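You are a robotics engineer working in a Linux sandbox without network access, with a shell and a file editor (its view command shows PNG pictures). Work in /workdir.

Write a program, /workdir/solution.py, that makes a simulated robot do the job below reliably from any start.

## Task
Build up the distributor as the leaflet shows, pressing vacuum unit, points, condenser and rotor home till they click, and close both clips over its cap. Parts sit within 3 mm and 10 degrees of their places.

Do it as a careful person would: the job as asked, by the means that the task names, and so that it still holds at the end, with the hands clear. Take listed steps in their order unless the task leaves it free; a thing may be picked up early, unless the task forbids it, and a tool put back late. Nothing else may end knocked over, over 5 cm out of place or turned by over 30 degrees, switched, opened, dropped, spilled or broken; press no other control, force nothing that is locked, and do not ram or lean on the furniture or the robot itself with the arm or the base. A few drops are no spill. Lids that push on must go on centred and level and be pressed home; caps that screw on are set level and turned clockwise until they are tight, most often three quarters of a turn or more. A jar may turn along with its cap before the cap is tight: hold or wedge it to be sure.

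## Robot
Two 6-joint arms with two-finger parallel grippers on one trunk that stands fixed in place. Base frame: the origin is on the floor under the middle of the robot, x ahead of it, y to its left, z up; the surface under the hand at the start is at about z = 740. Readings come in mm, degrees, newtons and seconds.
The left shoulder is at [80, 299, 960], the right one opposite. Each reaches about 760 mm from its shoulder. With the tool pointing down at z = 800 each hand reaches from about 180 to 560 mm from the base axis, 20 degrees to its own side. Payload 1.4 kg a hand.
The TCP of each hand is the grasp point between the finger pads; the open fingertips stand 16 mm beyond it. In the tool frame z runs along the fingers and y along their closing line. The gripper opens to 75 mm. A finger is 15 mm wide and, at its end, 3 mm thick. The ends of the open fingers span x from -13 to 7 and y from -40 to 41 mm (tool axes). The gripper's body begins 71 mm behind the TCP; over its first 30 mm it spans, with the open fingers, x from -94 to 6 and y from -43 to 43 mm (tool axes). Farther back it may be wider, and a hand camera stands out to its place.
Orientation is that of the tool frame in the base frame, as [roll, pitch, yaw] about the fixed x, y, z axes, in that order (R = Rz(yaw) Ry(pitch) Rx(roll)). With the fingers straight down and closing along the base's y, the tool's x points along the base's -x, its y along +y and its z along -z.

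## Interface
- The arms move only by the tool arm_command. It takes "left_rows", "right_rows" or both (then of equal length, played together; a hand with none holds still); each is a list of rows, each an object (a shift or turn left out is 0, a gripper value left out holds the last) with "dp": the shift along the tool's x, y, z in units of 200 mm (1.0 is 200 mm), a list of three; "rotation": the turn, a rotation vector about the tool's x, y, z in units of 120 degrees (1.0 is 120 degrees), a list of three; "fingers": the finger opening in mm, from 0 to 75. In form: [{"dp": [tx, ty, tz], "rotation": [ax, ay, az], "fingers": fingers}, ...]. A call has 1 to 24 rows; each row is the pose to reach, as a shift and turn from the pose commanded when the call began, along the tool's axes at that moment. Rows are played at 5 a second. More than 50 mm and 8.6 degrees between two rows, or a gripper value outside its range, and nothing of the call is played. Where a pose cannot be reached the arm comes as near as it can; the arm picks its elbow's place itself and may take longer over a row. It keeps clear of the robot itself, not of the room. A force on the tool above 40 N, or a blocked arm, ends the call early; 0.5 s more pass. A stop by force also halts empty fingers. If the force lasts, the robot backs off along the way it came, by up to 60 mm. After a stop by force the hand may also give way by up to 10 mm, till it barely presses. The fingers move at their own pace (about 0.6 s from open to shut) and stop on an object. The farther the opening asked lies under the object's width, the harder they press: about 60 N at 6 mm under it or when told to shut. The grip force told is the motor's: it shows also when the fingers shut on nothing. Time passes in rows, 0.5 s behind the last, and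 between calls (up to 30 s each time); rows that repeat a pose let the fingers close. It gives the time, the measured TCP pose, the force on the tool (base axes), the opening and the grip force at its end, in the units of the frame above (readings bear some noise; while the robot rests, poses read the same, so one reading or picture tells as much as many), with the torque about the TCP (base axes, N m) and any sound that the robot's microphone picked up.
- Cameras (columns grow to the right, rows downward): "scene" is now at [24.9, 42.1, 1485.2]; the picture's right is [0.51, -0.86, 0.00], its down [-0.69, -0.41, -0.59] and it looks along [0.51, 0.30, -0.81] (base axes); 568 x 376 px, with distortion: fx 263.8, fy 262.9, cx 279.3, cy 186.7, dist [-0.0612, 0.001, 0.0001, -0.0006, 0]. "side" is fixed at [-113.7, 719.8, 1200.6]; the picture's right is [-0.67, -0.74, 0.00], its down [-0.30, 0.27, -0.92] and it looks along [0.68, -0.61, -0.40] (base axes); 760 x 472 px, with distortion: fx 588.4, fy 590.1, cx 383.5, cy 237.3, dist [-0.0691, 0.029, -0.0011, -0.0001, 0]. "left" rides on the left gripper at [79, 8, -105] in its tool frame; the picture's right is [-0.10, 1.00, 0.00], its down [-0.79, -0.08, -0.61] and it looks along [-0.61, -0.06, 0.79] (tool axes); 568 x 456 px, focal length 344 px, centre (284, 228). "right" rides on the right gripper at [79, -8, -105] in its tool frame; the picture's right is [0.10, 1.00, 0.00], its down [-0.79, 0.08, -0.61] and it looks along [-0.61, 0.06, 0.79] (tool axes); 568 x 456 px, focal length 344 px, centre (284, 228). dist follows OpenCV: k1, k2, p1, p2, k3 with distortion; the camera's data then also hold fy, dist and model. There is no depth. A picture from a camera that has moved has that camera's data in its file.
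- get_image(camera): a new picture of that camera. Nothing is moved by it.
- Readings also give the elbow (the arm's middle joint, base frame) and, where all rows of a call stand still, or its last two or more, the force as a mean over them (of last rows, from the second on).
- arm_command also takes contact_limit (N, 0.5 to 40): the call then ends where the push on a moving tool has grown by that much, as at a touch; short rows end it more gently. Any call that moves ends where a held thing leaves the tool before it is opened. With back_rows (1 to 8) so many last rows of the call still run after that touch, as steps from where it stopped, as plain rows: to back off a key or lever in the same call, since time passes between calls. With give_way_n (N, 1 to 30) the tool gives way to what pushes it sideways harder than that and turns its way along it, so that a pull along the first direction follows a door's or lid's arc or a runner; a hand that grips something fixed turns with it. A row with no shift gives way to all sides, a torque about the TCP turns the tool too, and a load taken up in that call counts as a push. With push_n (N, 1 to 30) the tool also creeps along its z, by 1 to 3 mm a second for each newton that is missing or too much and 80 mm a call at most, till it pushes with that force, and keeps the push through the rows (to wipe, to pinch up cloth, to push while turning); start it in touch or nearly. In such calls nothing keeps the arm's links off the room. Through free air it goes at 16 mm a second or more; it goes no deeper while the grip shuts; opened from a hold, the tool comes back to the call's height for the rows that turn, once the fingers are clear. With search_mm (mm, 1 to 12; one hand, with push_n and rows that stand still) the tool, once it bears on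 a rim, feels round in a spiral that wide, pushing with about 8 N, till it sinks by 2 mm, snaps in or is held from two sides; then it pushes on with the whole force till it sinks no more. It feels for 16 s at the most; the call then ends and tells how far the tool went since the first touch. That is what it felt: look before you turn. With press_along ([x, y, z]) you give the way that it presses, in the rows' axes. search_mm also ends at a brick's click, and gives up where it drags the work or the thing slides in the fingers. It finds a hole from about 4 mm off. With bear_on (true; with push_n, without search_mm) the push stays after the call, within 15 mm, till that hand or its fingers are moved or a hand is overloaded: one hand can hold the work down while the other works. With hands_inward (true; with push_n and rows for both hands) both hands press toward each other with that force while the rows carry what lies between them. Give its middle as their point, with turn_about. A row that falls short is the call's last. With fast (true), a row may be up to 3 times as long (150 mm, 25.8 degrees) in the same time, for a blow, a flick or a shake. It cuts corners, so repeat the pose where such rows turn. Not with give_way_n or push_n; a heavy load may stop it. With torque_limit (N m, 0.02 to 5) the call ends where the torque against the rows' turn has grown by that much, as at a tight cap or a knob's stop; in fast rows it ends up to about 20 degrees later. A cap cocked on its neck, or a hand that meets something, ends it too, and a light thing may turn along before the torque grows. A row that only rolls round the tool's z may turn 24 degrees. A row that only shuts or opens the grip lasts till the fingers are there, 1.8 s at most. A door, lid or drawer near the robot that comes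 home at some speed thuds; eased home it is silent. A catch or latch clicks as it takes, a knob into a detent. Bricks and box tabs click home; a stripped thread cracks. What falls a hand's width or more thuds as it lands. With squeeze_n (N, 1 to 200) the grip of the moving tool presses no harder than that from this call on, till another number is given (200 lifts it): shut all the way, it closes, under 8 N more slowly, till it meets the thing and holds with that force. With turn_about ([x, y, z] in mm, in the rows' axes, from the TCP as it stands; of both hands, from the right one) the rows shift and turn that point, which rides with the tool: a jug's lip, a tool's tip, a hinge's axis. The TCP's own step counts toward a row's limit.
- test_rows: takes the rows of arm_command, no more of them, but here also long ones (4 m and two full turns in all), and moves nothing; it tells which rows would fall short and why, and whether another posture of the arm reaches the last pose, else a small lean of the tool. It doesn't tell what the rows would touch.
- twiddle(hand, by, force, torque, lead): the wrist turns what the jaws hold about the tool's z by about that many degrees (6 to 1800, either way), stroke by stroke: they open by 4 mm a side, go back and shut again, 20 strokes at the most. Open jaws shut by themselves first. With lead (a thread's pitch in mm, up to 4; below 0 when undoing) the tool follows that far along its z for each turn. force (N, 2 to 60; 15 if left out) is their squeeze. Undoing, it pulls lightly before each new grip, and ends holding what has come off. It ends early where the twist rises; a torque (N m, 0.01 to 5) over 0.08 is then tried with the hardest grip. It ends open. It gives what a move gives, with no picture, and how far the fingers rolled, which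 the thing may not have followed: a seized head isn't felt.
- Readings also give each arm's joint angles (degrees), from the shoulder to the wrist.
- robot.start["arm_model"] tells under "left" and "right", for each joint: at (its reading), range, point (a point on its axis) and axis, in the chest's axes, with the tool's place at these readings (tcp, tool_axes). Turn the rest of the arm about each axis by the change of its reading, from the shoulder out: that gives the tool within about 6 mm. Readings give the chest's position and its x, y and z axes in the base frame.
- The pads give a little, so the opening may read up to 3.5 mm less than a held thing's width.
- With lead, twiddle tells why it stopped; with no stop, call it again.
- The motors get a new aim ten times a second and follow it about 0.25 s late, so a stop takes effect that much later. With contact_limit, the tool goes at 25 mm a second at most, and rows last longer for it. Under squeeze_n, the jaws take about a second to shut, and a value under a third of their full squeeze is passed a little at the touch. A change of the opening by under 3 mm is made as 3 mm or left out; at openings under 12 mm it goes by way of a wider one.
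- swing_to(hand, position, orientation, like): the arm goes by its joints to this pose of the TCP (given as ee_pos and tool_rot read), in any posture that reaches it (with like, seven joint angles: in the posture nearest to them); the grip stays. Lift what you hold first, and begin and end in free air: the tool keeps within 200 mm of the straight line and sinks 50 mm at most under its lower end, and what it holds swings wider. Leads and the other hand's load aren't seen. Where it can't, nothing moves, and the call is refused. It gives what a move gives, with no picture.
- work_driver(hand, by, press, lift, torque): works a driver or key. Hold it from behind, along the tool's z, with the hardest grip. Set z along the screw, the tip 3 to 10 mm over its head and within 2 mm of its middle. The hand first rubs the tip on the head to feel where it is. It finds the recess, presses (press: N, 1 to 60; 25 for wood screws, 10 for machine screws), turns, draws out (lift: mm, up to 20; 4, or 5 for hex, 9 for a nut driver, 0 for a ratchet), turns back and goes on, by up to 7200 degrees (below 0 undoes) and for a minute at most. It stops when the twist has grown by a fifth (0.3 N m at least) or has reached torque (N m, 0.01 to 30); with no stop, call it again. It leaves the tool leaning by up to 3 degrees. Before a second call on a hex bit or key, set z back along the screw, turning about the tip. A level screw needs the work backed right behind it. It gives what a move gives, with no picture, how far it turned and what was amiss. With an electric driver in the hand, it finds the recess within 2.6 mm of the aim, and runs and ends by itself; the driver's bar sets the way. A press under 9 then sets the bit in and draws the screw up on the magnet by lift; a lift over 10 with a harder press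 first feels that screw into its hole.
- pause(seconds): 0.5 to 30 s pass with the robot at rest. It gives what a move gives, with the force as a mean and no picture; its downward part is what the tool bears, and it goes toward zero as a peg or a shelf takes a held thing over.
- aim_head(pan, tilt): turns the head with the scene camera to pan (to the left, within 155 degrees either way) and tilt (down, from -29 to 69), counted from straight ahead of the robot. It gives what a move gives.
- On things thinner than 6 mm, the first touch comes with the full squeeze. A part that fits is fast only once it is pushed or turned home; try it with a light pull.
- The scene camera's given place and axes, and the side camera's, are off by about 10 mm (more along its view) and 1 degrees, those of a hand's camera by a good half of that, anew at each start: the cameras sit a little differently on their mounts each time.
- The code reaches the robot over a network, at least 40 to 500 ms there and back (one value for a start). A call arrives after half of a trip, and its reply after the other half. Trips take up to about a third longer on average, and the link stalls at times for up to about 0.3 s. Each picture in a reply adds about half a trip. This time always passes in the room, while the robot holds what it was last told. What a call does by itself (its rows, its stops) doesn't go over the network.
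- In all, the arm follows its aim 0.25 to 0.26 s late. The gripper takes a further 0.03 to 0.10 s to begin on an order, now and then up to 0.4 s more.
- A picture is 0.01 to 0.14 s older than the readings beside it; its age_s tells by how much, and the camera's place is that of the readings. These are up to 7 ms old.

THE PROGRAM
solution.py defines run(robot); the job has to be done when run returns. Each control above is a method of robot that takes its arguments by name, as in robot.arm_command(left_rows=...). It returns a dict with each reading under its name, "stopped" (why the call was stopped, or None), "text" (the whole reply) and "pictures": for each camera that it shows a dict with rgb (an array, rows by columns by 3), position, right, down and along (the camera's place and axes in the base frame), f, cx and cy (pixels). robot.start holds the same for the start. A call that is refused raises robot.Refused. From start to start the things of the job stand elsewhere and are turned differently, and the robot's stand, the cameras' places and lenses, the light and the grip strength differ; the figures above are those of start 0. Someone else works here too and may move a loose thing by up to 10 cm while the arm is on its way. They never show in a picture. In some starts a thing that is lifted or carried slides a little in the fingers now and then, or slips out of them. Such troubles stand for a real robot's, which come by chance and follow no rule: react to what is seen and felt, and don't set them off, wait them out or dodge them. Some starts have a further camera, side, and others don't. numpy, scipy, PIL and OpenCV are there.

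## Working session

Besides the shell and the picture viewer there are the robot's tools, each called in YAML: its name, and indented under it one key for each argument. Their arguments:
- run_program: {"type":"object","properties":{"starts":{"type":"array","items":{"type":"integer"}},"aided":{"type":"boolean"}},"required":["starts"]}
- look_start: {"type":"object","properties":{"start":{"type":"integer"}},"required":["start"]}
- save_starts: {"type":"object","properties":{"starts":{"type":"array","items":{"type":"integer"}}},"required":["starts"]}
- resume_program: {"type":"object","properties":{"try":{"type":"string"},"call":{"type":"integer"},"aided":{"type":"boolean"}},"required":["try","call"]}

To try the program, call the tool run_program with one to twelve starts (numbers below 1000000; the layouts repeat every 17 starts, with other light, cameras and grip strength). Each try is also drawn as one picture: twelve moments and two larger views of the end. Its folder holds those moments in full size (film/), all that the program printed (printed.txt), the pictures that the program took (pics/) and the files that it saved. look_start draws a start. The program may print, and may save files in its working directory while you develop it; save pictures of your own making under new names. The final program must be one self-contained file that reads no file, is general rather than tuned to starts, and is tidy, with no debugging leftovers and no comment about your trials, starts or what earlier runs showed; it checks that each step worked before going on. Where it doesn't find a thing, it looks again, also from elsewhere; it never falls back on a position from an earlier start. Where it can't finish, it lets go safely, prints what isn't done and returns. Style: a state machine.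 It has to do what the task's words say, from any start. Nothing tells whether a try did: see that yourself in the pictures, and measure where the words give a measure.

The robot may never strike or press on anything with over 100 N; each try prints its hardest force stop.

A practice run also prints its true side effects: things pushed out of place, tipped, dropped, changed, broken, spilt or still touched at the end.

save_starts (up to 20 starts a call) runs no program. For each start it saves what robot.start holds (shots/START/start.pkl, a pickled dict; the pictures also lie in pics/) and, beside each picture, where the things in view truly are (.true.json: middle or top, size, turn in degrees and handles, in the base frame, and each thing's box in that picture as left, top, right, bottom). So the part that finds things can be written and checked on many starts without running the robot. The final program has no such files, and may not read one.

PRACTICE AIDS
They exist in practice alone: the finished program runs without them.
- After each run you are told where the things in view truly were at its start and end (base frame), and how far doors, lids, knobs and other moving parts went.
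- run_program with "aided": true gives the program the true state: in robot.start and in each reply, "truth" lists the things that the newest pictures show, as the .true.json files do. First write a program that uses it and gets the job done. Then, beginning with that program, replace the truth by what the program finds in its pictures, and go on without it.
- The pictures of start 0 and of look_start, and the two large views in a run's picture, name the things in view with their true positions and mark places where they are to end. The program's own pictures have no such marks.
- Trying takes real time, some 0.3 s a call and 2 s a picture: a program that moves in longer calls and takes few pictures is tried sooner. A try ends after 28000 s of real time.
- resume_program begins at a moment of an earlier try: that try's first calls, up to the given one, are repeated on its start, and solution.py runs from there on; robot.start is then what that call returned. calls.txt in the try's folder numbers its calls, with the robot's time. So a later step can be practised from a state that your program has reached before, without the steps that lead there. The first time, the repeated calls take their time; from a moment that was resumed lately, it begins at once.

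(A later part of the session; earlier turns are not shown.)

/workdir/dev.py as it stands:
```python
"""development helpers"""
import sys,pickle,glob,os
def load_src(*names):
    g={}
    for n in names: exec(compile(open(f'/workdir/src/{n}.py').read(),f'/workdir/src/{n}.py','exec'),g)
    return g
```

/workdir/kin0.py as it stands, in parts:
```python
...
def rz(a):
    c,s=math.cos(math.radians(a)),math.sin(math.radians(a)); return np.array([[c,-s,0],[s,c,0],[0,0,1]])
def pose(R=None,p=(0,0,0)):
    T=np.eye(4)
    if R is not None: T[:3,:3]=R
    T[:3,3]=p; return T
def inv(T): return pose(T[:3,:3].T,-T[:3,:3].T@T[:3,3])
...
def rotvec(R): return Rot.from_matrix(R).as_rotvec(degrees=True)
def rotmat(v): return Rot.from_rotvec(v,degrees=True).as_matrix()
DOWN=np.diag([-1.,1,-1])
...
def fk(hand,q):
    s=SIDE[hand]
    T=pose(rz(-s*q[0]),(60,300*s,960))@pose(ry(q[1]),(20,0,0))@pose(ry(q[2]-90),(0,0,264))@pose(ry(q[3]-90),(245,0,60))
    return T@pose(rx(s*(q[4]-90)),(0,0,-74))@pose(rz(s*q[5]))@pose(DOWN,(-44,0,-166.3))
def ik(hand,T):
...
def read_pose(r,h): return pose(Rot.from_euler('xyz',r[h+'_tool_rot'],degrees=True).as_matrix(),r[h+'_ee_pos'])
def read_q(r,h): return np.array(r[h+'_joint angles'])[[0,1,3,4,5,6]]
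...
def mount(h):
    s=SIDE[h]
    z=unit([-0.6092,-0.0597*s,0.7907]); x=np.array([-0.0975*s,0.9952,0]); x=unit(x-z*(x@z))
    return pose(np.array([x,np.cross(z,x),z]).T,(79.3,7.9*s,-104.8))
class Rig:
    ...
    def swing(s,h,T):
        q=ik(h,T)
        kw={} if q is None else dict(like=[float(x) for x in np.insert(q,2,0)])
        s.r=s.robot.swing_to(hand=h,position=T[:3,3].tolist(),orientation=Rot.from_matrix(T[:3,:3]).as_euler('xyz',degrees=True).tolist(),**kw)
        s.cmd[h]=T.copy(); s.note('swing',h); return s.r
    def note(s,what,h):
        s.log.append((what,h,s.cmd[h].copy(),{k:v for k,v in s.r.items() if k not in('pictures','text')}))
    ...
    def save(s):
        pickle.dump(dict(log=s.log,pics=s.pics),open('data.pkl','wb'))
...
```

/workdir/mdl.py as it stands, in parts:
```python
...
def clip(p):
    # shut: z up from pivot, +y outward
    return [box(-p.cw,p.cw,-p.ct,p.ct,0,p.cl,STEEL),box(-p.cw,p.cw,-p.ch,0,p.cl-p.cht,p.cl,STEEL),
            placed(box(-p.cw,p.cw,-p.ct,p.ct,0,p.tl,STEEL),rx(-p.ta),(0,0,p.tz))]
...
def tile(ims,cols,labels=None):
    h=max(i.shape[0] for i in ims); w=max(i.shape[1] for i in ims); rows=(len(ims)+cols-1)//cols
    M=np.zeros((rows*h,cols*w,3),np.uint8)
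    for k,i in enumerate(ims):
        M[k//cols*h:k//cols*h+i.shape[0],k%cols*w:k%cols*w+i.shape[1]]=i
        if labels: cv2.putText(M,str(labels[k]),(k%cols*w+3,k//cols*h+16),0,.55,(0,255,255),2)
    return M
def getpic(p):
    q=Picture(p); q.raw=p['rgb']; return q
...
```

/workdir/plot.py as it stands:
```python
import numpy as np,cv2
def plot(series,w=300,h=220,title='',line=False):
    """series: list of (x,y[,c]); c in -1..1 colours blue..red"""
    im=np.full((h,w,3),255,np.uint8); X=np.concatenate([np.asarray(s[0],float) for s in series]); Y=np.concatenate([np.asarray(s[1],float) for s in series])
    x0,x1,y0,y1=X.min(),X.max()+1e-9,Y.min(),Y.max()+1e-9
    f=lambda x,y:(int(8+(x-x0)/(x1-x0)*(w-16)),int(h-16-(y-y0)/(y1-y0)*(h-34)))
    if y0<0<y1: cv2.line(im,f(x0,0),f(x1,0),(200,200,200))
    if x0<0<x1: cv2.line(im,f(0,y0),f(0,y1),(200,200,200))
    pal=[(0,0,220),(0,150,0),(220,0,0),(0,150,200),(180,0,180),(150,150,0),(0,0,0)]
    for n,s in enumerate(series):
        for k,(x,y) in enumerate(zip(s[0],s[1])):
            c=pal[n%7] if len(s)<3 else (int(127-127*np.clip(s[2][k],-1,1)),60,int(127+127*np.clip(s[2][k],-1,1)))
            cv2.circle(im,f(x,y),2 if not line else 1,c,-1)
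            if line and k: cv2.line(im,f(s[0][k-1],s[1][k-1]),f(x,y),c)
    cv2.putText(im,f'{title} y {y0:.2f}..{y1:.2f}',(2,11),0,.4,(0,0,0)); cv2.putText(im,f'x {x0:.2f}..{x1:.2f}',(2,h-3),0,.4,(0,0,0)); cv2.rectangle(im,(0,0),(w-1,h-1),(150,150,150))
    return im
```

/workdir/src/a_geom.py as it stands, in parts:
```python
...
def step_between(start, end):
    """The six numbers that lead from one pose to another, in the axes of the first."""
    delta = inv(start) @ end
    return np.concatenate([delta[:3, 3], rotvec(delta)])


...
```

View /workdir/v/a.png

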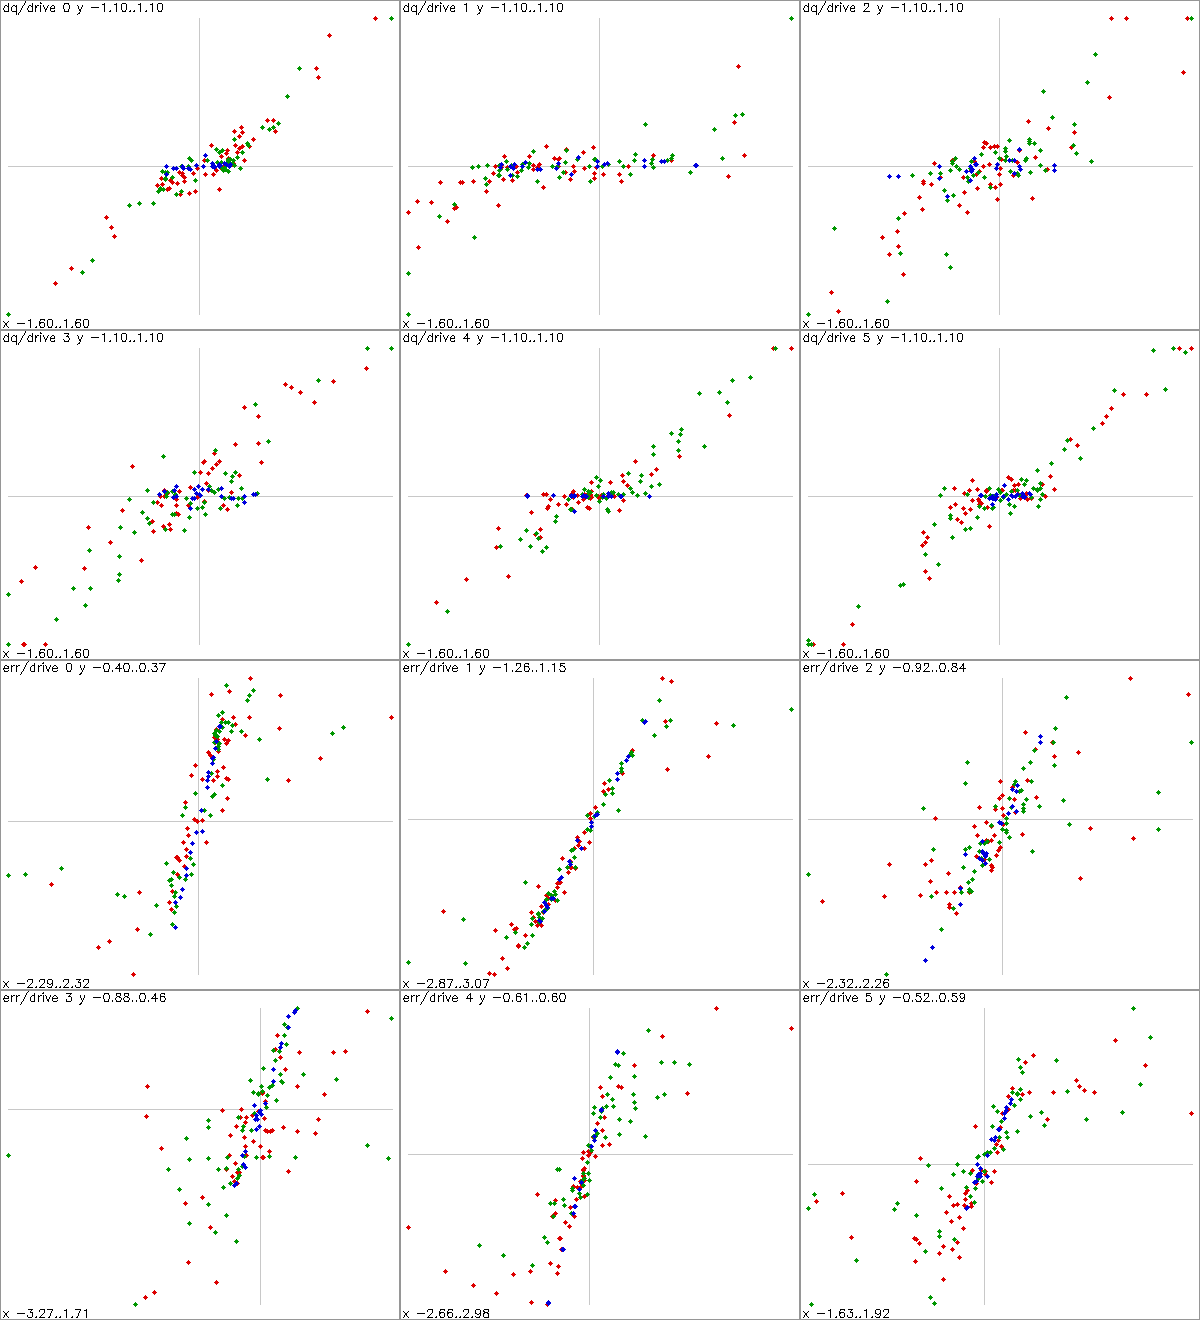

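```bash
cd /workdir && cat > t11.py <<'EOF'
from mdl import *
from kin0 import *
from plot import plot
log=pickle.load(open('runs/008_start12/data.pkl','rb'))['log']; log=log[[i for i,l in enumerate(log) if l[0]=='mark'][0]+1:]; h='left'
Q=np.array([ik(h,read_pose(l[3],h)) for l in log]); J=np.array([read_q(l[3],h) for l in log]);C=np.array([ik(h,l[2]) for l in log])
print((Q-J).mean(0),(Q-J).std(0))
E=np.array([step_between(fk(h,j),read_pose(l[3],h)) for j,l in zip(J,log)]); print(E.mean(0),E.std(0))
print('right at rest',np.array([l[3]['right_ee_pos']+l[3]['right_tool_rot']+l[3]['right_joint angles']+l[3]['right_elbow'] for l in log[:6]]))
n=np.arange(len(Q))
cv2.imwrite('v/a.png',tile([plot([(n,C[:,j]-C[0,j]),(n,Q[:,j]-C[0,j]),(n,J[:,j]-C[0,j])],1500,300,str(j),line=True) for j in range(5)],1))
D=pickle.load(open('runs/006_start12/data.pkl','rb')); E=[]
for p in D['pics'][1:]:
    h=p['cam']; E.append(step_between(read_pose(p['r'],h),getpic(p).frame@inv(mount(h))))
print(np.mean(E,0),np.std(E,0)); print({k:v for k,v in p.items() if k not in('rgb','r','truth')})
EOF
python3 t11.py
```

```text
[ 0.01  0.   -0.    0.    0.01 -0.  ] [0.03 0.05 0.08 0.07 0.04 0.04]
[ 0.01 -0.02 -0.   -0.    0.    0.01] [0.24 0.25 0.24 0.04 0.06 0.05]
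right at rest [[ 200.2 -420.6  979.6 -179.9   -0.1  180.   -33.1  -11.4    0.   114.9   76.5   90.1  -33.1   33.  -281.9 1219. ]
 [ 200.2 -420.6  979.6 -179.9   -0.1  180.   -33.1  -11.4    0.   114.9   76.5   90.1  -33.1   33.  -281.9 1219. ]
 [ 200.2 -420.6  979.6 -179.9   -0.1  180.   -33.1  -11.4    0.   114.9   76.5   90.1  -33.1   33.  -281.9 1219. ]
 [ 200.2 -420.6  979.6 -179.9   -0.1  180.   -33.1  -11.4    0.   114.9   76.5   90.1  -33.1   33.  -281.9 1219. ]
 [ 200.2 -420.6  979.6 -179.9   -0.1  180.   -33.1  -11.4    0.   114.9   76.5   90.1  -33.1   33.  -281.9 1219. ]
 [ 200.2 -420.6  979.6 -179.9   -0.1  180.   -33.1  -11.4    0.   114.9   76.5   90.1  -33.1   33.  -281.9 1219. ]]
[-0.02 -0.09 -0.07  0.   -0.01  0.08] [0.31 0.38 0.22 0.04 0.04 0.03]
{'position': array([521.1, -65.6, 978.5]), 'right': array([-0.71, -0.71,  0.02]), 'down': array([-0.65,  0.66,  0.39]), 'along': array([-0.29,  0.26, -0.92]), 'f': 344.0, 'cx': 284.0, 'cy': 228.0, 'age_s': 0.023, 'cam': 'right', 'tag': 'rotor'}
```

View /workdir/v/a.png

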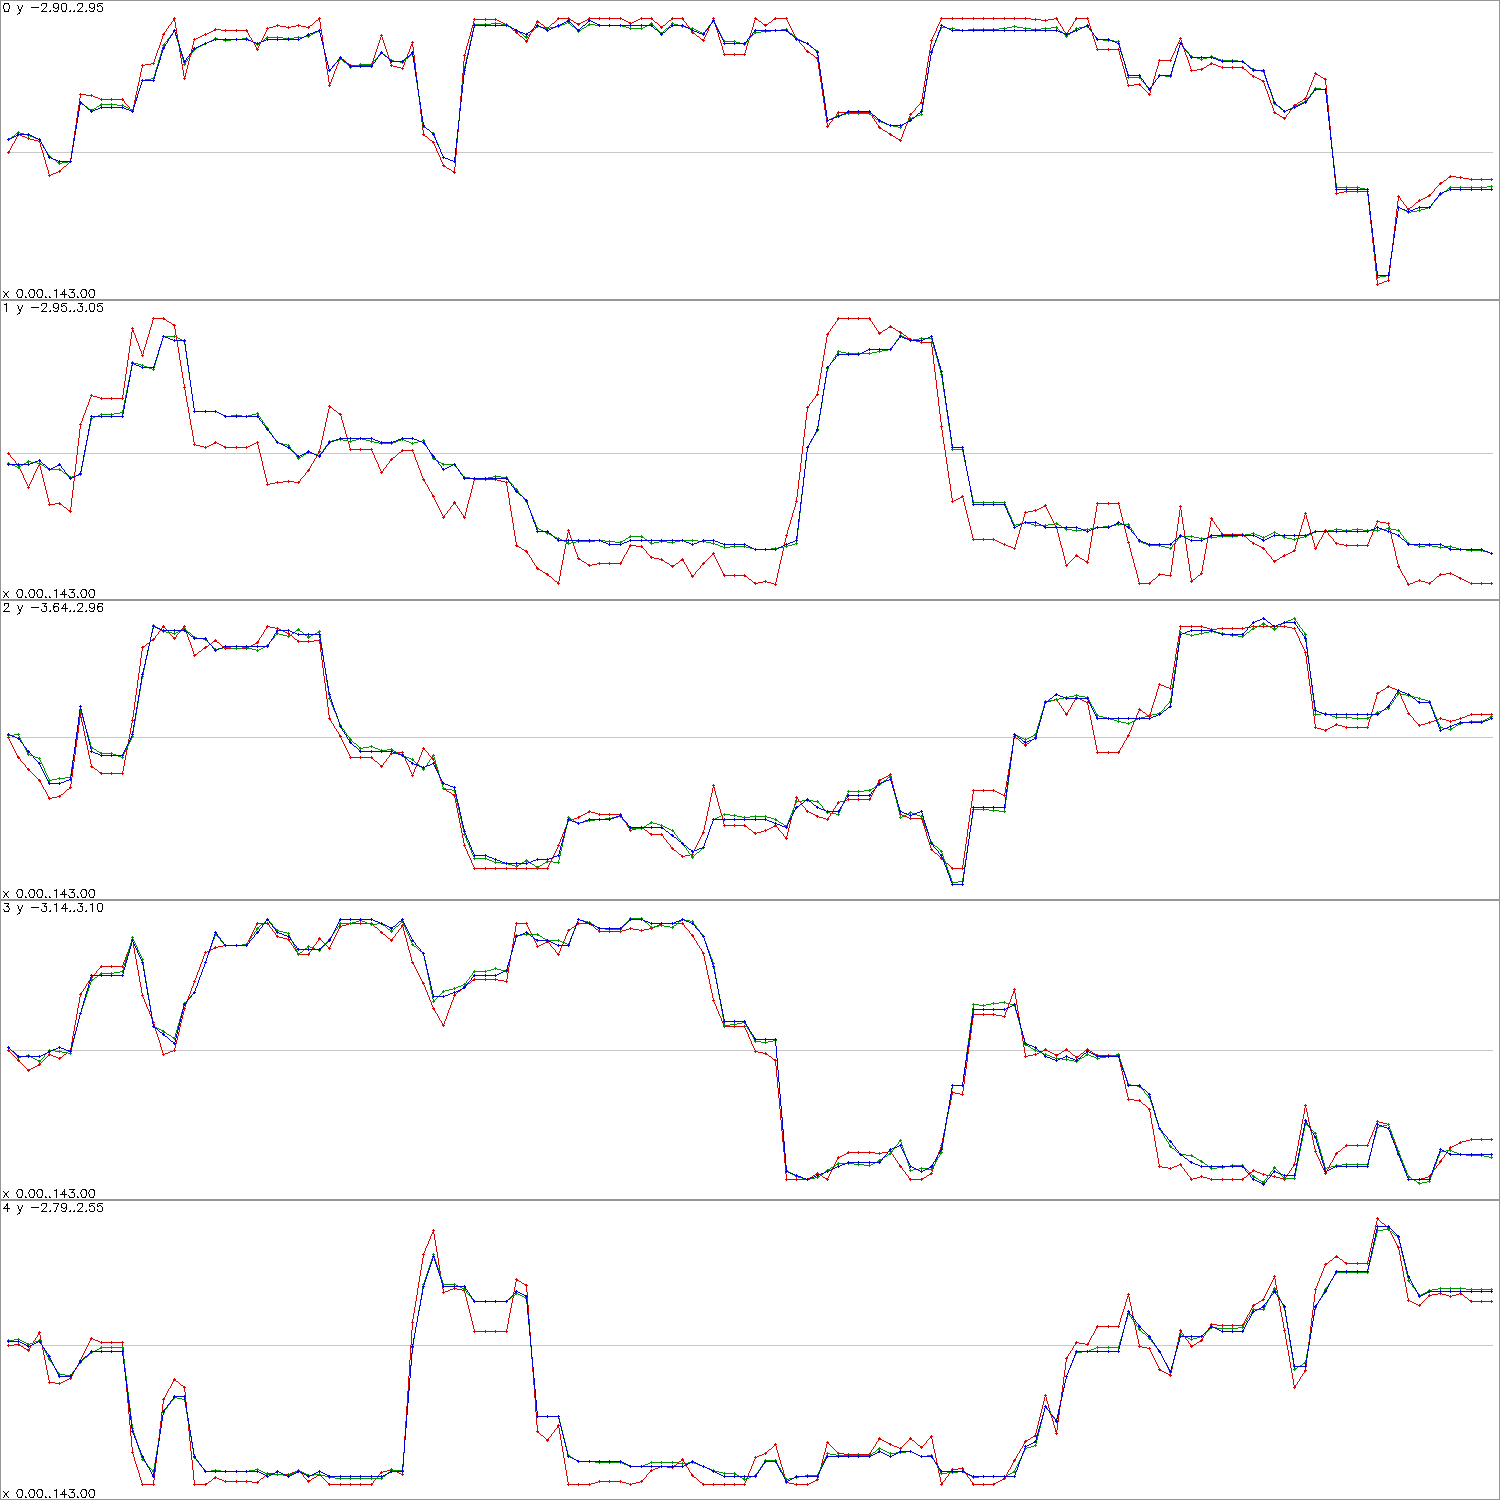

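```bash
cd /workdir && cat > exp/e5.py <<'EOF'
def run(robot):
    g=Rig(robot); h='left'; np.set_printoptions(precision=2,suppress=True,linewidth=170); rng=np.random.default_rng(1)
    g.swing('right',pose(DOWN,(200,-420,980)))
    Q=lambda:ik(h,read_pose(g.r,h))
    def play(qs):
        rows=[]
        for q in qs:
            T=fk(h,q); D=inv(g.cmd[h])@T; rows.append({'dp':(D[:3,3]/200).tolist(),'rotation':(rotvec(D[:3,:3])/120).tolist()})
        g.r=robot.arm_command(left_rows=rows); g.cmd[h]=T; g.note('move',h)
    T0=pose(rz(-20)@DOWN,(470,200,900)); g.swing(h,T0); q0=ik(h,T0); lag=np.zeros((2,6))
    for k in range(6):
        s=(-1)**k; play([q0+s*1.0,q0+s*2.0,q0+s*2.5]); lag[k%2]+=(q0+s*2.5-Q())/3
    w=(lag[0]-lag[1])/2; b=lag.mean(0); out=[f'w {w} b {b}']
    play([q0]); S=[]
    for k in range(8): g.r=robot.arm_command(left_rows=[{}]); S.append(Q())
    out.append(f'zero rows {np.diff(S,axis=0).std(0)}'); S=[]
    for k in range(8): play([q0+rng.normal(0,.003,6)]); S.append(Q())
    out.append(f'tiny rows {np.diff(S,axis=0).std(0)}')
    err=lambda T:np.array(g.r['left_ee_pos'])-T[:3,3]
    E=[]
    for k in range(12):
        T=T0@pose(rotmat(rng.normal(0,1,3)),rng.normal(0,5,3)); e=[]
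        for it in range(4):
            qg=ik(h,T)
            if it>=2:
                q=Q(); J=np.array([(fk(h,q+.01*d)[:3,3]-fk(h,q)[:3,3])/.01 for d in np.eye(6)]).T[:2,3:5]; qg=q.copy(); qg[3:5]-=np.linalg.solve(J,err(T)[:2])
            d=qg-Q(); play([qg+b+w*np.clip(d/.15,-1,1)]); e.append(err(T))
        E.append(e)
    out.append('goto rms per iteration '+str(np.sqrt(np.mean(np.square(E),0)).ravel())); E=[]
    for k in range(10):
        T=T0@pose(rotmat(rng.normal(0,1,3)),rng.normal(0,5,3)); qg=ik(h,T)+b
        play([qg+a*w*(-1)**n for n,a in enumerate((2,1.7,1.45,1.25,1.1,.9,.7,0)) for _ in(0,1)]); E.append(err(T))
    out.append(f'dither mean {np.mean(E,0)} std {np.std(E,0)}'); E=[]
    for k in range(5):
        T=T0@pose(rotmat(rng.normal(0,1,3)),rng.normal(0,5,3)); e=[]
        for it in range(8):
            G=pose(None,(0,0,-2*max(it-1,0)))@T; qg=ik(h,G); d=qg-Q(); play([qg+b+w*np.clip(d/.15,-1,1)]); e.append(err(G))
        E.append(e[2:])
    out.append('descent rms '+str(np.sqrt(np.mean(np.square(E),(0,1)))))
    print('\n'.join(out)); g.save()
EOF
cat src/kin0.py exp/e5.py > solution.py
```

```text
(no output)
```

run_program:
  starts: [12,2,4,13]

```text
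start 12: the program crashed; ended at 4 s after 4 calls; force stops 0; side effects: none; picture: runs/009_start12/film.png
truly, at the start (base frame, mm): breaker plate middle [269.0, 271.0, 749.0], turned -72.0 degrees; distributor shaft middle [279.0, 2.0, 762.0], turned 102.0 degrees; advance weight middle [287.0, -241.0, 744.0], turned 92.0 degrees; advance weight middle [305.0, -155.0, 744.0], turned 91.0 degrees; distributor cap middle [474.0, -292.0, 790.0], turned 168.0 degrees; vacuum unit middle [304.0, 149.0, 763.0], turned -118.0 degrees; breaker points middle [545.0, -34.0, 747.0], turned -167.0 degrees; condenser middle [554.0, 244.0, 748.0], turned 167.0 degrees; rotor middle [499.0, -50.0, 749.0], turned 125.0 degrees; right spring clip middle [413.0, -106.0, 812.0], turned to 75.0 degrees (shut 0.0, open 75.0); left spring clip middle [413.0, 56.0, 812.0], turned to 75.0 degrees (shut 0.0, open 75.0); distributor leaflet middle [672.0, -15.0, 873.0], turned -90.0 degrees
truly, at the end (base frame, mm): breaker plate middle [269.0, 271.0, 749.0], turned -72.0 degrees; distributor shaft middle [279.0, 2.0, 762.0], turned 102.0 degrees; advance weight middle [287.0, -241.0, 744.0], turned 92.0 degrees; advance weight middle [305.0, -155.0, 744.0], turned 91.0 degrees; distributor cap middle [474.0, -292.0, 790.0], turned 168.0 degrees; vacuum unit middle [304.0, 149.0, 763.0], turned -118.0 degrees; breaker points middle [545.0, -34.0, 747.0], turned -167.0 degrees; condenser middle [554.0, 244.0, 748.0], turned 167.0 degrees; rotor middle [499.0, -50.0, 749.0], turned 125.0 degrees; left spring clip middle [413.0, 56.0, 812.0], turned to 75.0 degrees (shut 0.0, open 75.0); distributor leaflet middle [672.0, -15.0, 873.0], turned -90.0 degrees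; right spring clip middle [413.0, -106.0, 812.0], turned to 75.0 degrees (shut 0.0, open 75.0); brass thrust washer middle [298.0, -635.0, 744.0], turned -90.0 degrees; smoked cheese middle [463.0, 530.0, 751.0], turned 0.0 degrees; zinc anode middle [298.0, -710.0, 747.0], turned -90.0 degrees; jerky middle [308.0, 530.0, 750.0], turned 0.0 degrees
truly, parts that move: right spring clip turns from 0 (shut) to 75 (open) degrees: 75 at the start, 75 to 75 on the way, 75 at the end; left spring clip turns from 0 (shut) to 75 (open) degrees: 75 at the start, 75 to 75 on the way, 75 at the end
Traceback (most recent call last):
  File "solution.py", line 98, in run
    s=(-1)**k; play([q0+s*1.0,q0+s*2.0,q0+s*2.5]); lag[k%2]+=(q0+s*2.5-Q())/3
               ~~~~^^^^^^^^^^^^^^^^^^^^^^^^^^^^^^
  File "solution.py", line 95, in play
    g.r=robot.arm_command(left_rows=rows); g.cmd[h]=T; g.note('move',h)
        ~~~~~~~~~~~~~~~~~^^^^^^^^^^^^^^^^
Refused: row 1 steps farther than a row can; nothing moved

start 2: the program crashed; ended at 4 s after 4 calls; force stops 0; side effects: none; picture: runs/009_start2/film.png
truly, at the start (base frame, mm): breaker plate middle [394.0, 172.0, 749.0], turned 64.0 degrees; distributor shaft middle [362.0, -277.0, 762.0], turned -99.0 degrees; advance weight middle [378.0, -79.0, 744.0], turned 79.0 degrees; advance weight middle [478.0, -227.0, 744.0], turned -37.0 degrees; distributor cap middle [402.0, -398.0, 790.0], turned -102.0 degrees; vacuum unit middle [335.0, 39.0, 763.0], turned -110.0 degrees; breaker points middle [565.0, -24.0, 747.0], turned -86.0 degrees; condenser middle [540.0, 64.0, 748.0], turned 83.0 degrees; rotor middle [317.0, -117.0, 749.0], turned -102.0 degrees; right spring clip middle [463.0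, -156.0, 812.0], turned to 75.0 degrees (shut 0.0, open 75.0); left spring clip middle [463.0, 7.0, 812.0], turned to 75.0 degrees (shut 0.0, open 75.0)
truly, at the end (base frame, mm): breaker plate middle [394.0, 172.0, 749.0], turned 64.0 degrees; distributor shaft middle [362.0, -277.0, 762.0], turned -99.0 degrees; advance weight middle [378.0, -79.0, 744.0], turned 79.0 degrees; advance weight middle [478.0, -227.0, 744.0], turned -37.0 degrees; distributor cap middle [402.0, -398.0, 790.0], turned -102.0 degrees; vacuum unit middle [335.0, 39.0, 763.0], turned -110.0 degrees; breaker points middle [565.0, -24.0, 747.0], turned -86.0 degrees; condenser middle [540.0, 64.0, 748.0], turned 83.0 degrees; rotor middle [317.0, -117.0, 749.0], turned -102.0 degrees; left spring clip middle [463.0, 7.0, 812.0], turned to 75.0 degrees (shut 0.0, open 75.0); smoked cheese middle [513.0, 480.0, 751.0], turned 0.0 degrees; jerky middle [358.0, 480.0, 750.0], turned 0.0 degrees; distributor leaflet middle [709.0, -19.0, 873.0], turned -92.0 degrees; right spring clip middle [463.0, -156.0, 812.0], turned to 75.0 degrees (shut 0.0, open 75.0); brass thrust washer middle [348.0, -685.0, 744.0], turned -90.0 degrees; green gift box inner wall middle [423.0, 594.0, 741.0], turned to -0.0 degrees (shut 90.0, open 0.0)
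truly, parts that move: right spring clip turns from 0 (shut) to 75 (open) degrees: 75 at the start, 75 to 75 on the way, 75 at the end; left spring clip turns from 0 (shut) to 75 (open) degrees: 75 at the start, 75 to 75 on the way, 75 at the end; green gift box inner wall turns from 90 (shut) to 0 (open) degrees: -0 at the start, -0 to -0 on the way, -0 at the end
Traceback (most recent call last):
  File "solution.py", line 98, in run
    s=(-1)**k; play([q0+s*1.0,q0+s*2.0,q0+s*2.5]); lag[k%2]+=(q0+s*2.5-Q())/3
               ~~~~^^^^^^^^^^^^^^^^^^^^^^^^^^^^^^
  File "solution.py", line 95, in play
    g.r=robot.arm_command(left_rows=rows); g.cmd[h]=T; g.note('move',h)
        ~~~~~~~~~~~~~~~~~^^^^^^^^^^^^^^^^
Refused: row 1 steps farther than a row can; nothing moved

start 4: the program crashed; ended at 4 s after 4 calls; force stops 0; side effects: none; picture: runs/009_start4/film.png
truly, at the start (base frame, mm): breaker plate middle [256.0, 61.0, 749.0], turned 56.0 degrees; distributor shaft middle [355.0, -79.0, 762.0], turned 32.0 degrees; advance weight middle [384.0, -300.0, 744.0], turned 70.0 degrees; advance weight middle [406.0, -226.0, 744.0], turned -147.0 degrees; distributor cap middle [649.0, -316.0, 790.0], turned 119.0 degrees; vacuum unit middle [395.0, 190.0, 763.0], turned -72.0 degrees; breaker points middle [419.0, 285.0, 747.0], turned 0.0 degrees; condenser middle [521.0, 125.0, 748.0], turned 48.0 degrees; rotor middle [343.0, 54.0, 749.0], turned -88.0 degrees; right spring clip middle [463.0, -56.0, 812.0], turned to 75.0 degrees (shut 0.0, open 75.0); left spring clip middle [463.0, 107.0, 812.0], turned to 75.0 degrees (shut 0.0, open 75.0); distributor leaflet middle [682.0, 48.0, 873.0], turned -85.0 degrees
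truly, at the end (base frame, mm): breaker plate middle [256.0, 61.0, 749.0], turned 56.0 degrees; distributor shaft middle [355.0, -79.0, 762.0], turned 32.0 degrees; advance weight middle [384.0, -300.0, 744.0], turned 70.0 degrees; advance weight middle [406.0, -226.0, 744.0], turned -147.0 degrees; distributor cap middle [649.0, -316.0, 790.0], turned 119.0 degrees; vacuum unit middle [395.0, 190.0, 763.0], turned -72.0 degrees; breaker points middle [419.0, 285.0, 747.0], turned 0.0 degrees; condenser middle [521.0, 125.0, 748.0], turned 48.0 degrees; rotor middle [343.0, 54.0, 749.0], turned -88.0 degrees; left spring clip middle [463.0, 107.0, 812.0], turned to 75.0 degrees (shut 0.0, open 75.0); right spring clip middle [463.0, -56.0, 812.0], turned to 75.0 degrees (shut 0.0, open 75.0); distributor leaflet middle [682.0, 48.0, 873.0], turned -85.0 degrees; brass thrust washer middle [348.0, -585.0, 744.0], turned -90.0 degrees; zinc anode middle [348.0, -660.0, 747.0], turned -90.0 degrees; jerky middle [358.0, 580.0, 750.0], turned 0.0 degrees; new propeller middle [473.0, -650.0, 757.0], turned -90.0 degrees
truly, parts that move: right spring clip turns from 0 (shut) to 75 (open) degrees: 75 at the start, 75 to 75 on the way, 75 at the end; left spring clip turns from 0 (shut) to 75 (open) degrees: 75 at the start, 75 to 75 on the way, 75 at the end
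Traceback (most recent call last):
  File "solution.py", line 98, in run
    s=(-1)**k; play([q0+s*1.0,q0+s*2.0,q0+s*2.5]); lag[k%2]+=(q0+s*2.5-Q())/3
               ~~~~^^^^^^^^^^^^^^^^^^^^^^^^^^^^^^
  File "solution.py", line 95, in play
    g.r=robot.arm_command(left_rows=rows); g.cmd[h]=T; g.note('move',h)
        ~~~~~~~~~~~~~~~~~^^^^^^^^^^^^^^^^
Refused: row 1 steps farther than a row can; nothing moved

start 13: the program crashed; ended at 4 s after 4 calls; force stops 0; side effects: none; picture: runs/009_start13/film.png
truly, at the start (base frame, mm): breaker plate middle [545.0, 322.0, 749.0], turned 30.0 degrees; distributor shaft middle [407.0, -120.0, 762.0], turned 155.0 degrees; advance weight middle [519.0, -211.0, 744.0], turned -27.0 degrees; advance weight middle [544.0, 154.0, 744.0], turned -102.0 degrees; distributor cap middle [326.0, 33.0, 790.0], turned -175.0 degrees; vacuum unit middle [334.0, 169.0, 763.0], turned -80.0 degrees; breaker points middle [531.0, -4.0, 747.0], turned 124.0 degrees; condenser middle [379.0, 389.0, 748.0], turned 130.0 degrees; rotor middle [445.0, -292.0, 749.0], turned 40.0 degrees; left spring clip middle [463.0, 156.0, 812.0], turned to 75.0 degrees (shut 0.0, open 75.0); right spring clip middle [463.0, -6.0, 812.0], turned to 75.0 degrees (shut 0.0, open 75.0); distributor leaflet middle [727.0, 75.0, 873.0], turned -90.0 degrees
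truly, at the end (base frame, mm): breaker plate middle [545.0, 322.0, 749.0], turned 30.0 degrees; distributor shaft middle [407.0, -120.0, 762.0], turned 155.0 degrees; advance weight middle [519.0, -211.0, 744.0], turned -27.0 degrees; advance weight middle [544.0, 154.0, 744.0], turned -102.0 degrees; distributor cap middle [326.0, 33.0, 790.0], turned -175.0 degrees; vacuum unit middle [334.0, 169.0, 763.0], turned -80.0 degrees; breaker points middle [531.0, -4.0, 747.0], turned 124.0 degrees; condenser middle [379.0, 389.0, 748.0], turned 130.0 degrees; rotor middle [445.0, -292.0, 749.0], turned 40.0 degrees; left spring clip middle [463.0, 156.0, 812.0], turned to 75.0 degrees (shut 0.0, open 75.0); right spring clip middle [463.0, -6.0, 812.0], turned to 75.0 degrees (shut 0.0, open 75.0); brass thrust washer middle [348.0, -535.0, 744.0], turned -90.0 degrees; distributor leaflet middle [727.0, 75.0, 873.0], turned -90.0 degrees; zinc anode middle [348.0, -610.0, 747.0], turned -90.0 degrees; new propeller middle [473.0, -600.0, 757.0], turned -90.0 degrees
truly, parts that move: left spring clip turns from 0 (shut) to 75 (open) degrees: 75 at the start, 75 to 75 on the way, 75 at the end; right spring clip turns from 0 (shut) to 75 (open) degrees: 75 at the start, 75 to 75 on the way, 75 at the end
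Traceback (most recent call last):
  File "solution.py", line 98, in run
    s=(-1)**k; play([q0+s*1.0,q0+s*2.0,q0+s*2.5]); lag[k%2]+=(q0+s*2.5-Q())/3
               ~~~~^^^^^^^^^^^^^^^^^^^^^^^^^^^^^^
  File "solution.py", line 95, in play
    g.r=robot.arm_command(left_rows=rows); g.cmd[h]=T; g.note('move',h)
        ~~~~~~~~~~~~~~~~~^^^^^^^^^^^^^^^^
Refused: row 1 steps farther than a row can; nothing moved
```

```bash
cd /workdir && sed -i 's/play(\[q0+s\*1.0,q0+s\*2.0,q0+s\*2.5\]); lag\[k%2\]+=(q0+s\*2.5-Q())/play([q0+s*a for a in(-.7,0,.7,1.5)]); lag[k%2]+=(q0+s*1.5-Q())/; s/rng.normal(0,1,3))/rng.normal(0,.5,3))/g; s/(2,1.7,1.45/(1.8,1.6,1.45/' exp/e5.py && cat src/kin0.py exp/e5.py > solution.py
```

```text
(no output)
```

run_program:
  starts: [2,4,13]

```text
start 2: the program ran to its end; ended at 150 s after 123 calls; force stops 0; side effects: none; picture: runs/010_start2/film.png
truly, at the start (base frame, mm): breaker plate middle [394.0, 172.0, 749.0], turned 64.0 degrees; distributor shaft middle [362.0, -277.0, 762.0], turned -99.0 degrees; advance weight middle [378.0, -79.0, 744.0], turned 79.0 degrees; advance weight middle [478.0, -227.0, 744.0], turned -37.0 degrees; distributor cap middle [402.0, -398.0, 790.0], turned -102.0 degrees; vacuum unit middle [335.0, 39.0, 763.0], turned -110.0 degrees; breaker points middle [565.0, -24.0, 747.0], turned -86.0 degrees; condenser middle [540.0, 64.0, 748.0], turned 83.0 degrees; rotor middle [317.0, -117.0, 749.0], turned -102.0 degrees; right spring clip middle [463.0, -156.0, 812.0], turned to 75.0 degrees (shut 0.0, open 75.0); left spring clip middle [463.0, 7.0, 812.0], turned to 75.0 degrees (shut 0.0, open 75.0)
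truly, at the end (base frame, mm): breaker plate middle [394.0, 172.0, 749.0], turned 64.0 degrees; distributor shaft middle [362.0, -277.0, 762.0], turned -99.0 degrees; advance weight middle [378.0, -79.0, 744.0], turned 79.0 degrees; advance weight middle [478.0, -227.0, 744.0], turned -37.0 degrees; distributor cap middle [402.0, -398.0, 790.0], turned -102.0 degrees; vacuum unit middle [335.0, 39.0, 763.0], turned -110.0 degrees; breaker points middle [565.0, -24.0, 747.0], turned -86.0 degrees; condenser middle [540.0, 64.0, 748.0], turned 83.0 degrees; rotor middle [317.0, -117.0, 749.0], turned -102.0 degrees; left spring clip middle [463.0, 7.0, 812.0], turned to 75.0 degrees (shut 0.0, open 75.0); smoked cheese middle [513.0, 480.0, 751.0], turned 0.0 degrees; jerky middle [358.0, 480.0, 750.0], turned 0.0 degrees; distributor leaflet middle [709.0, -19.0, 873.0], turned -92.0 degrees; right spring clip middle [463.0, -156.0, 812.0], turned to 75.0 degrees (shut 0.0, open 75.0); brass thrust washer middle [348.0, -685.0, 744.0], turned -90.0 degrees; green gift box inner wall middle [423.0, 594.0, 741.0], turned to -0.0 degrees (shut 90.0, open 0.0)
truly, parts that move: right spring clip turns from 0 (shut) to 75 (open) degrees: 75 at the start, 75 to 75 on the way, 75 at the end; left spring clip turns from 0 (shut) to 75 (open) degrees: 75 at the start, 75 to 75 on the way, 75 at the end; green gift box inner wall turns from 90 (shut) to 0 (open) degrees: -0 at the start, -0 to -0 on the way, -0 at the end
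w [0.23 0.83 0.09 0.14 0.41 0.23] b [ 0.03 -0.16 -0.03  0.04  0.01 -0.05]
zero rows [0.01 0.02 0.02 0.01 0.   0.01]
tiny rows [0.01 0.04 0.24 0.13 0.02 0.01]
goto rms per iteration [1.08 1.39 1.23 1.03 0.49 0.89 0.54 1.   1.36 0.84 0.6  2.07]
dither mean [-0.42 -0.43  0.18] std [0.7  0.63 2.03]
descent rms [1.07 0.72 1.22]

start 4: the program ran to its end; ended at 141 s after 123 calls; force stops 0; side effects: none; picture: runs/010_start4/film.png
truly, at the start (base frame, mm): breaker plate middle [256.0, 61.0, 749.0], turned 56.0 degrees; distributor shaft middle [355.0, -79.0, 762.0], turned 32.0 degrees; advance weight middle [384.0, -300.0, 744.0], turned 70.0 degrees; advance weight middle [406.0, -226.0, 744.0], turned -147.0 degrees; distributor cap middle [649.0, -316.0, 790.0], turned 119.0 degrees; vacuum unit middle [395.0, 190.0, 763.0], turned -72.0 degrees; breaker points middle [419.0, 285.0, 747.0], turned 0.0 degrees; condenser middle [521.0, 125.0, 748.0], turned 48.0 degrees; rotor middle [343.0, 54.0, 749.0], turned -88.0 degrees; right spring clip middle [463.0, -56.0, 812.0], turned to 75.0 degrees (shut 0.0, open 75.0); left spring clip middle [463.0, 107.0, 812.0], turned to 75.0 degrees (shut 0.0, open 75.0); distributor leaflet middle [682.0, 48.0, 873.0], turned -85.0 degrees
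truly, at the end (base frame, mm): breaker plate middle [256.0, 61.0, 749.0], turned 56.0 degrees; distributor shaft middle [355.0, -79.0, 762.0], turned 32.0 degrees; advance weight middle [384.0, -300.0, 744.0], turned 70.0 degrees; advance weight middle [406.0, -226.0, 744.0], turned -147.0 degrees; distributor cap middle [649.0, -316.0, 790.0], turned 119.0 degrees; vacuum unit middle [395.0, 190.0, 763.0], turned -72.0 degrees; breaker points middle [419.0, 285.0, 747.0], turned 0.0 degrees; condenser middle [521.0, 125.0, 748.0], turned 48.0 degrees; rotor middle [343.0, 54.0, 749.0], turned -88.0 degrees; left spring clip middle [463.0, 107.0, 812.0], turned to 75.0 degrees (shut 0.0, open 75.0); right spring clip middle [463.0, -56.0, 812.0], turned to 75.0 degrees (shut 0.0, open 75.0); distributor leaflet middle [682.0, 48.0, 873.0], turned -85.0 degrees; brass thrust washer middle [348.0, -585.0, 744.0], turned -90.0 degrees; zinc anode middle [348.0, -660.0, 747.0], turned -90.0 degrees; jerky middle [358.0, 580.0, 750.0], turned 0.0 degrees; new propeller middle [473.0, -650.0, 757.0], turned -90.0 degrees
truly, parts that move: right spring clip turns from 0 (shut) to 75 (open) degrees: 75 at the start, 75 to 75 on the way, 75 at the end; left spring clip turns from 0 (shut) to 75 (open) degrees: 75 at the start, 75 to 75 on the way, 75 at the end
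w [0.3  0.76 0.15 0.06 0.41 0.44] b [-0.   -0.07  0.02 -0.1  -0.08  0.02]
zero rows [0.01 0.05 0.09 0.07 0.   0.03]
tiny rows [0.   0.02 0.02 0.01 0.   0.  ]
goto rms per iteration [0.94 1.03 1.86 0.84 0.51 1.29 0.66 0.85 1.76 0.44 0.69 1.91]
dither mean [-0.12 -0.08 -0.29] std [0.66 0.49 1.15]
descent rms [0.51 0.62 1.18]

start 13: the program ran to its end; ended at 141 s after 123 calls; force stops 0; side effects: none; picture: runs/010_start13/film.png
truly, at the start (base frame, mm): breaker plate middle [545.0, 322.0, 749.0], turned 30.0 degrees; distributor shaft middle [407.0, -120.0, 762.0], turned 155.0 degrees; advance weight middle [519.0, -211.0, 744.0], turned -27.0 degrees; advance weight middle [544.0, 154.0, 744.0], turned -102.0 degrees; distributor cap middle [326.0, 33.0, 790.0], turned -175.0 degrees; vacuum unit middle [334.0, 169.0, 763.0], turned -80.0 degrees; breaker points middle [531.0, -4.0, 747.0], turned 124.0 degrees; condenser middle [379.0, 389.0, 748.0], turned 130.0 degrees; rotor middle [445.0, -292.0, 749.0], turned 40.0 degrees; left spring clip middle [463.0, 156.0, 812.0], turned to 75.0 degrees (shut 0.0, open 75.0); right spring clip middle [463.0, -6.0, 812.0], turned to 75.0 degrees (shut 0.0, open 75.0); distributor leaflet middle [727.0, 75.0, 873.0], turned -90.0 degrees
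truly, at the end (base frame, mm): breaker plate middle [545.0, 322.0, 749.0], turned 30.0 degrees; distributor shaft middle [407.0, -120.0, 762.0], turned 155.0 degrees; advance weight middle [519.0, -211.0, 744.0], turned -27.0 degrees; advance weight middle [544.0, 154.0, 744.0], turned -102.0 degrees; distributor cap middle [326.0, 33.0, 790.0], turned -175.0 degrees; vacuum unit middle [334.0, 169.0, 763.0], turned -80.0 degrees; breaker points middle [531.0, -4.0, 747.0], turned 124.0 degrees; condenser middle [379.0, 389.0, 748.0], turned 130.0 degrees; rotor middle [445.0, -292.0, 749.0], turned 40.0 degrees; left spring clip middle [463.0, 156.0, 812.0], turned to 75.0 degrees (shut 0.0, open 75.0); right spring clip middle [463.0, -6.0, 812.0], turned to 75.0 degrees (shut 0.0, open 75.0); distributor leaflet middle [727.0, 75.0, 873.0], turned -90.0 degrees; brass thrust washer middle [348.0, -535.0, 744.0], turned -90.0 degrees; zinc anode middle [348.0, -610.0, 747.0], turned -90.0 degrees; new propeller middle [473.0, -600.0, 757.0], turned -90.0 degrees
truly, parts that move: left spring clip turns from 0 (shut) to 75 (open) degrees: 75 at the start, 75 to 75 on the way, 75 at the end; right spring clip turns from 0 (shut) to 75 (open) degrees: 75 at the start, 75 to 75 on the way, 75 at the end
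w [0.18 0.83 0.07 0.27 0.4  0.32] b [-0.03 -0.15  0.13 -0.03 -0.17 -0.01]
zero rows [0.   0.05 0.09 0.07 0.   0.  ]
tiny rows [0.01 0.05 0.08 0.06 0.   0.01]
goto rms per iteration [1.88 1.21 1.43 1.58 0.7  1.68 0.92 0.98 2.53 1.09 0.78 3.3 ]
dither mean [-0.73 -1.   -0.71] std [0.69 0.63 2.1 ]
descent rms [0.98 0.94 1.49]
```

```bash
cd /workdir && cat > t12.py <<'EOF'
from mdl import *
from kin0 import *
from plot import plot
h='left'; S=[]
for s in(2,4,13):
    log=pickle.load(open(f'runs/010_start{s}/data.pkl','rb'))['log'][2:]
    Q=np.array([ik(h,read_pose(l[3],h)) for l in log]); C=np.array([ik(h,l[2]) for l in log])
    k=np.r_[15:63,73:113]; S.append((C[k]-Q[k-1],Q[k]-Q[k-1]))
    if s==13:
        for i in range(15,35): print(C[i]-Q[i-1],Q[i]-Q[i-1],round(log[i][3]['t']-log[i-1][3]['t'],1))
cv2.imwrite('v/a.png',tile([plot([(d[:,j].clip(-1.6,1.6),q[:,j].clip(-1.1,1.1)) for d,q in S],480,400,f'dq/drive {j}') for j in range(6)],3))
EOF
python3 t12.py
```

```text
[-0.61  3.19 -4.21  3.06 -0.47 -0.59] [-0.38  2.25 -3.15  2.45 -0.43 -0.38] 0.8
[-0.07  0.94 -1.06  0.61  0.58  0.38] [ 0.01  0.41 -0.66  0.33  0.2   0.31] 0.9
[-0.03 -0.15  0.13 -0.75  0.47 -0.01] [ 0.02 -0.09 -0.2  -0.44  0.22 -0.08] 0.9
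[-0.03 -0.15  0.13  0.45  0.   -0.01] [ 0.03  0.01  0.17  0.43 -0.03  0.03] 0.8
[ 1.19 -4.02  5.1  -3.58 -0.85  0.99] [ 1.16 -2.66  4.19 -2.99 -0.55  0.86] 0.9
[-0.31 -1.36  0.91 -0.59  0.5  -0.51] [-0.02 -0.08 -0.04 -0.02  0.39 -0.22] 0.8
[-0.03 -0.15  0.13  0.64  0.3  -0.01] [-0.02  0.04 -0.05  0.81  0.08 -0.02] 0.9
[-0.03 -0.15  0.13 -0.66 -0.18 -0.01] [ 0.   -0.06  0.06 -0.4  -0.04  0.  ] 0.9
[-1.04  3.3  -4.42  2.51  0.54  0.58] [-0.7   2.35 -3.57  1.99  0.37  0.2 ] 0.8
[-0.32  0.96 -0.85  0.52 -0.39  0.19] [-0.25  0.26 -0.19  0.06 -0.29 -0.05] 0.9
[-0.03 -0.15  0.13 -0.78 -0.65 -0.01] [ 0.1   0.25 -0.17 -0.64 -0.46  0.  ] 0.8
[-0.03 -0.15  0.13  0.51  0.82 -0.01] [-0.12  0.16 -0.44  0.95  0.37 -0.02] 0.9
[-0.84 -3.11  3.43 -1.74  0.49 -0.63] [-0.7  -1.91  2.89 -1.2   0.19 -0.6 ] 0.8
[ 0.13 -1.21  0.54 -0.54  0.09  0.61] [ 0.25 -0.13 -0.06 -0.01 -0.02  0.35] 0.9
[-0.03 -0.15  0.13  0.37  0.78 -0.01] [-0.1  -0.13  0.33  0.17  0.34  0.  ] 0.9
[-0.03 -0.15  0.13 -0.63 -0.29 -0.01] [ 0.05  0.   -0.05 -0.42 -0.35 -0.05] 0.8
[ 1.22 -2.31  1.38  0.52  0.85  0.55] [ 1.01 -1.31  1.32  0.24  0.52  0.51] 0.9
[ 0.1  -0.29 -0.08  0.06  0.18 -0.6 ] [ 0.01  0.02  0.22 -0.34 -0.01 -0.19] 0.8
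[-0.03 -0.15  0.13 -0.03 -0.16 -0.01] [ 0.   -0.    0.16 -0.06  0.01  0.  ] 0.9
[-0.03 -0.15  0.13 -0.31 -0.15 -0.01] [-0.02  0.02 -0.04  0.02  0.   -0.02] 0.8
```

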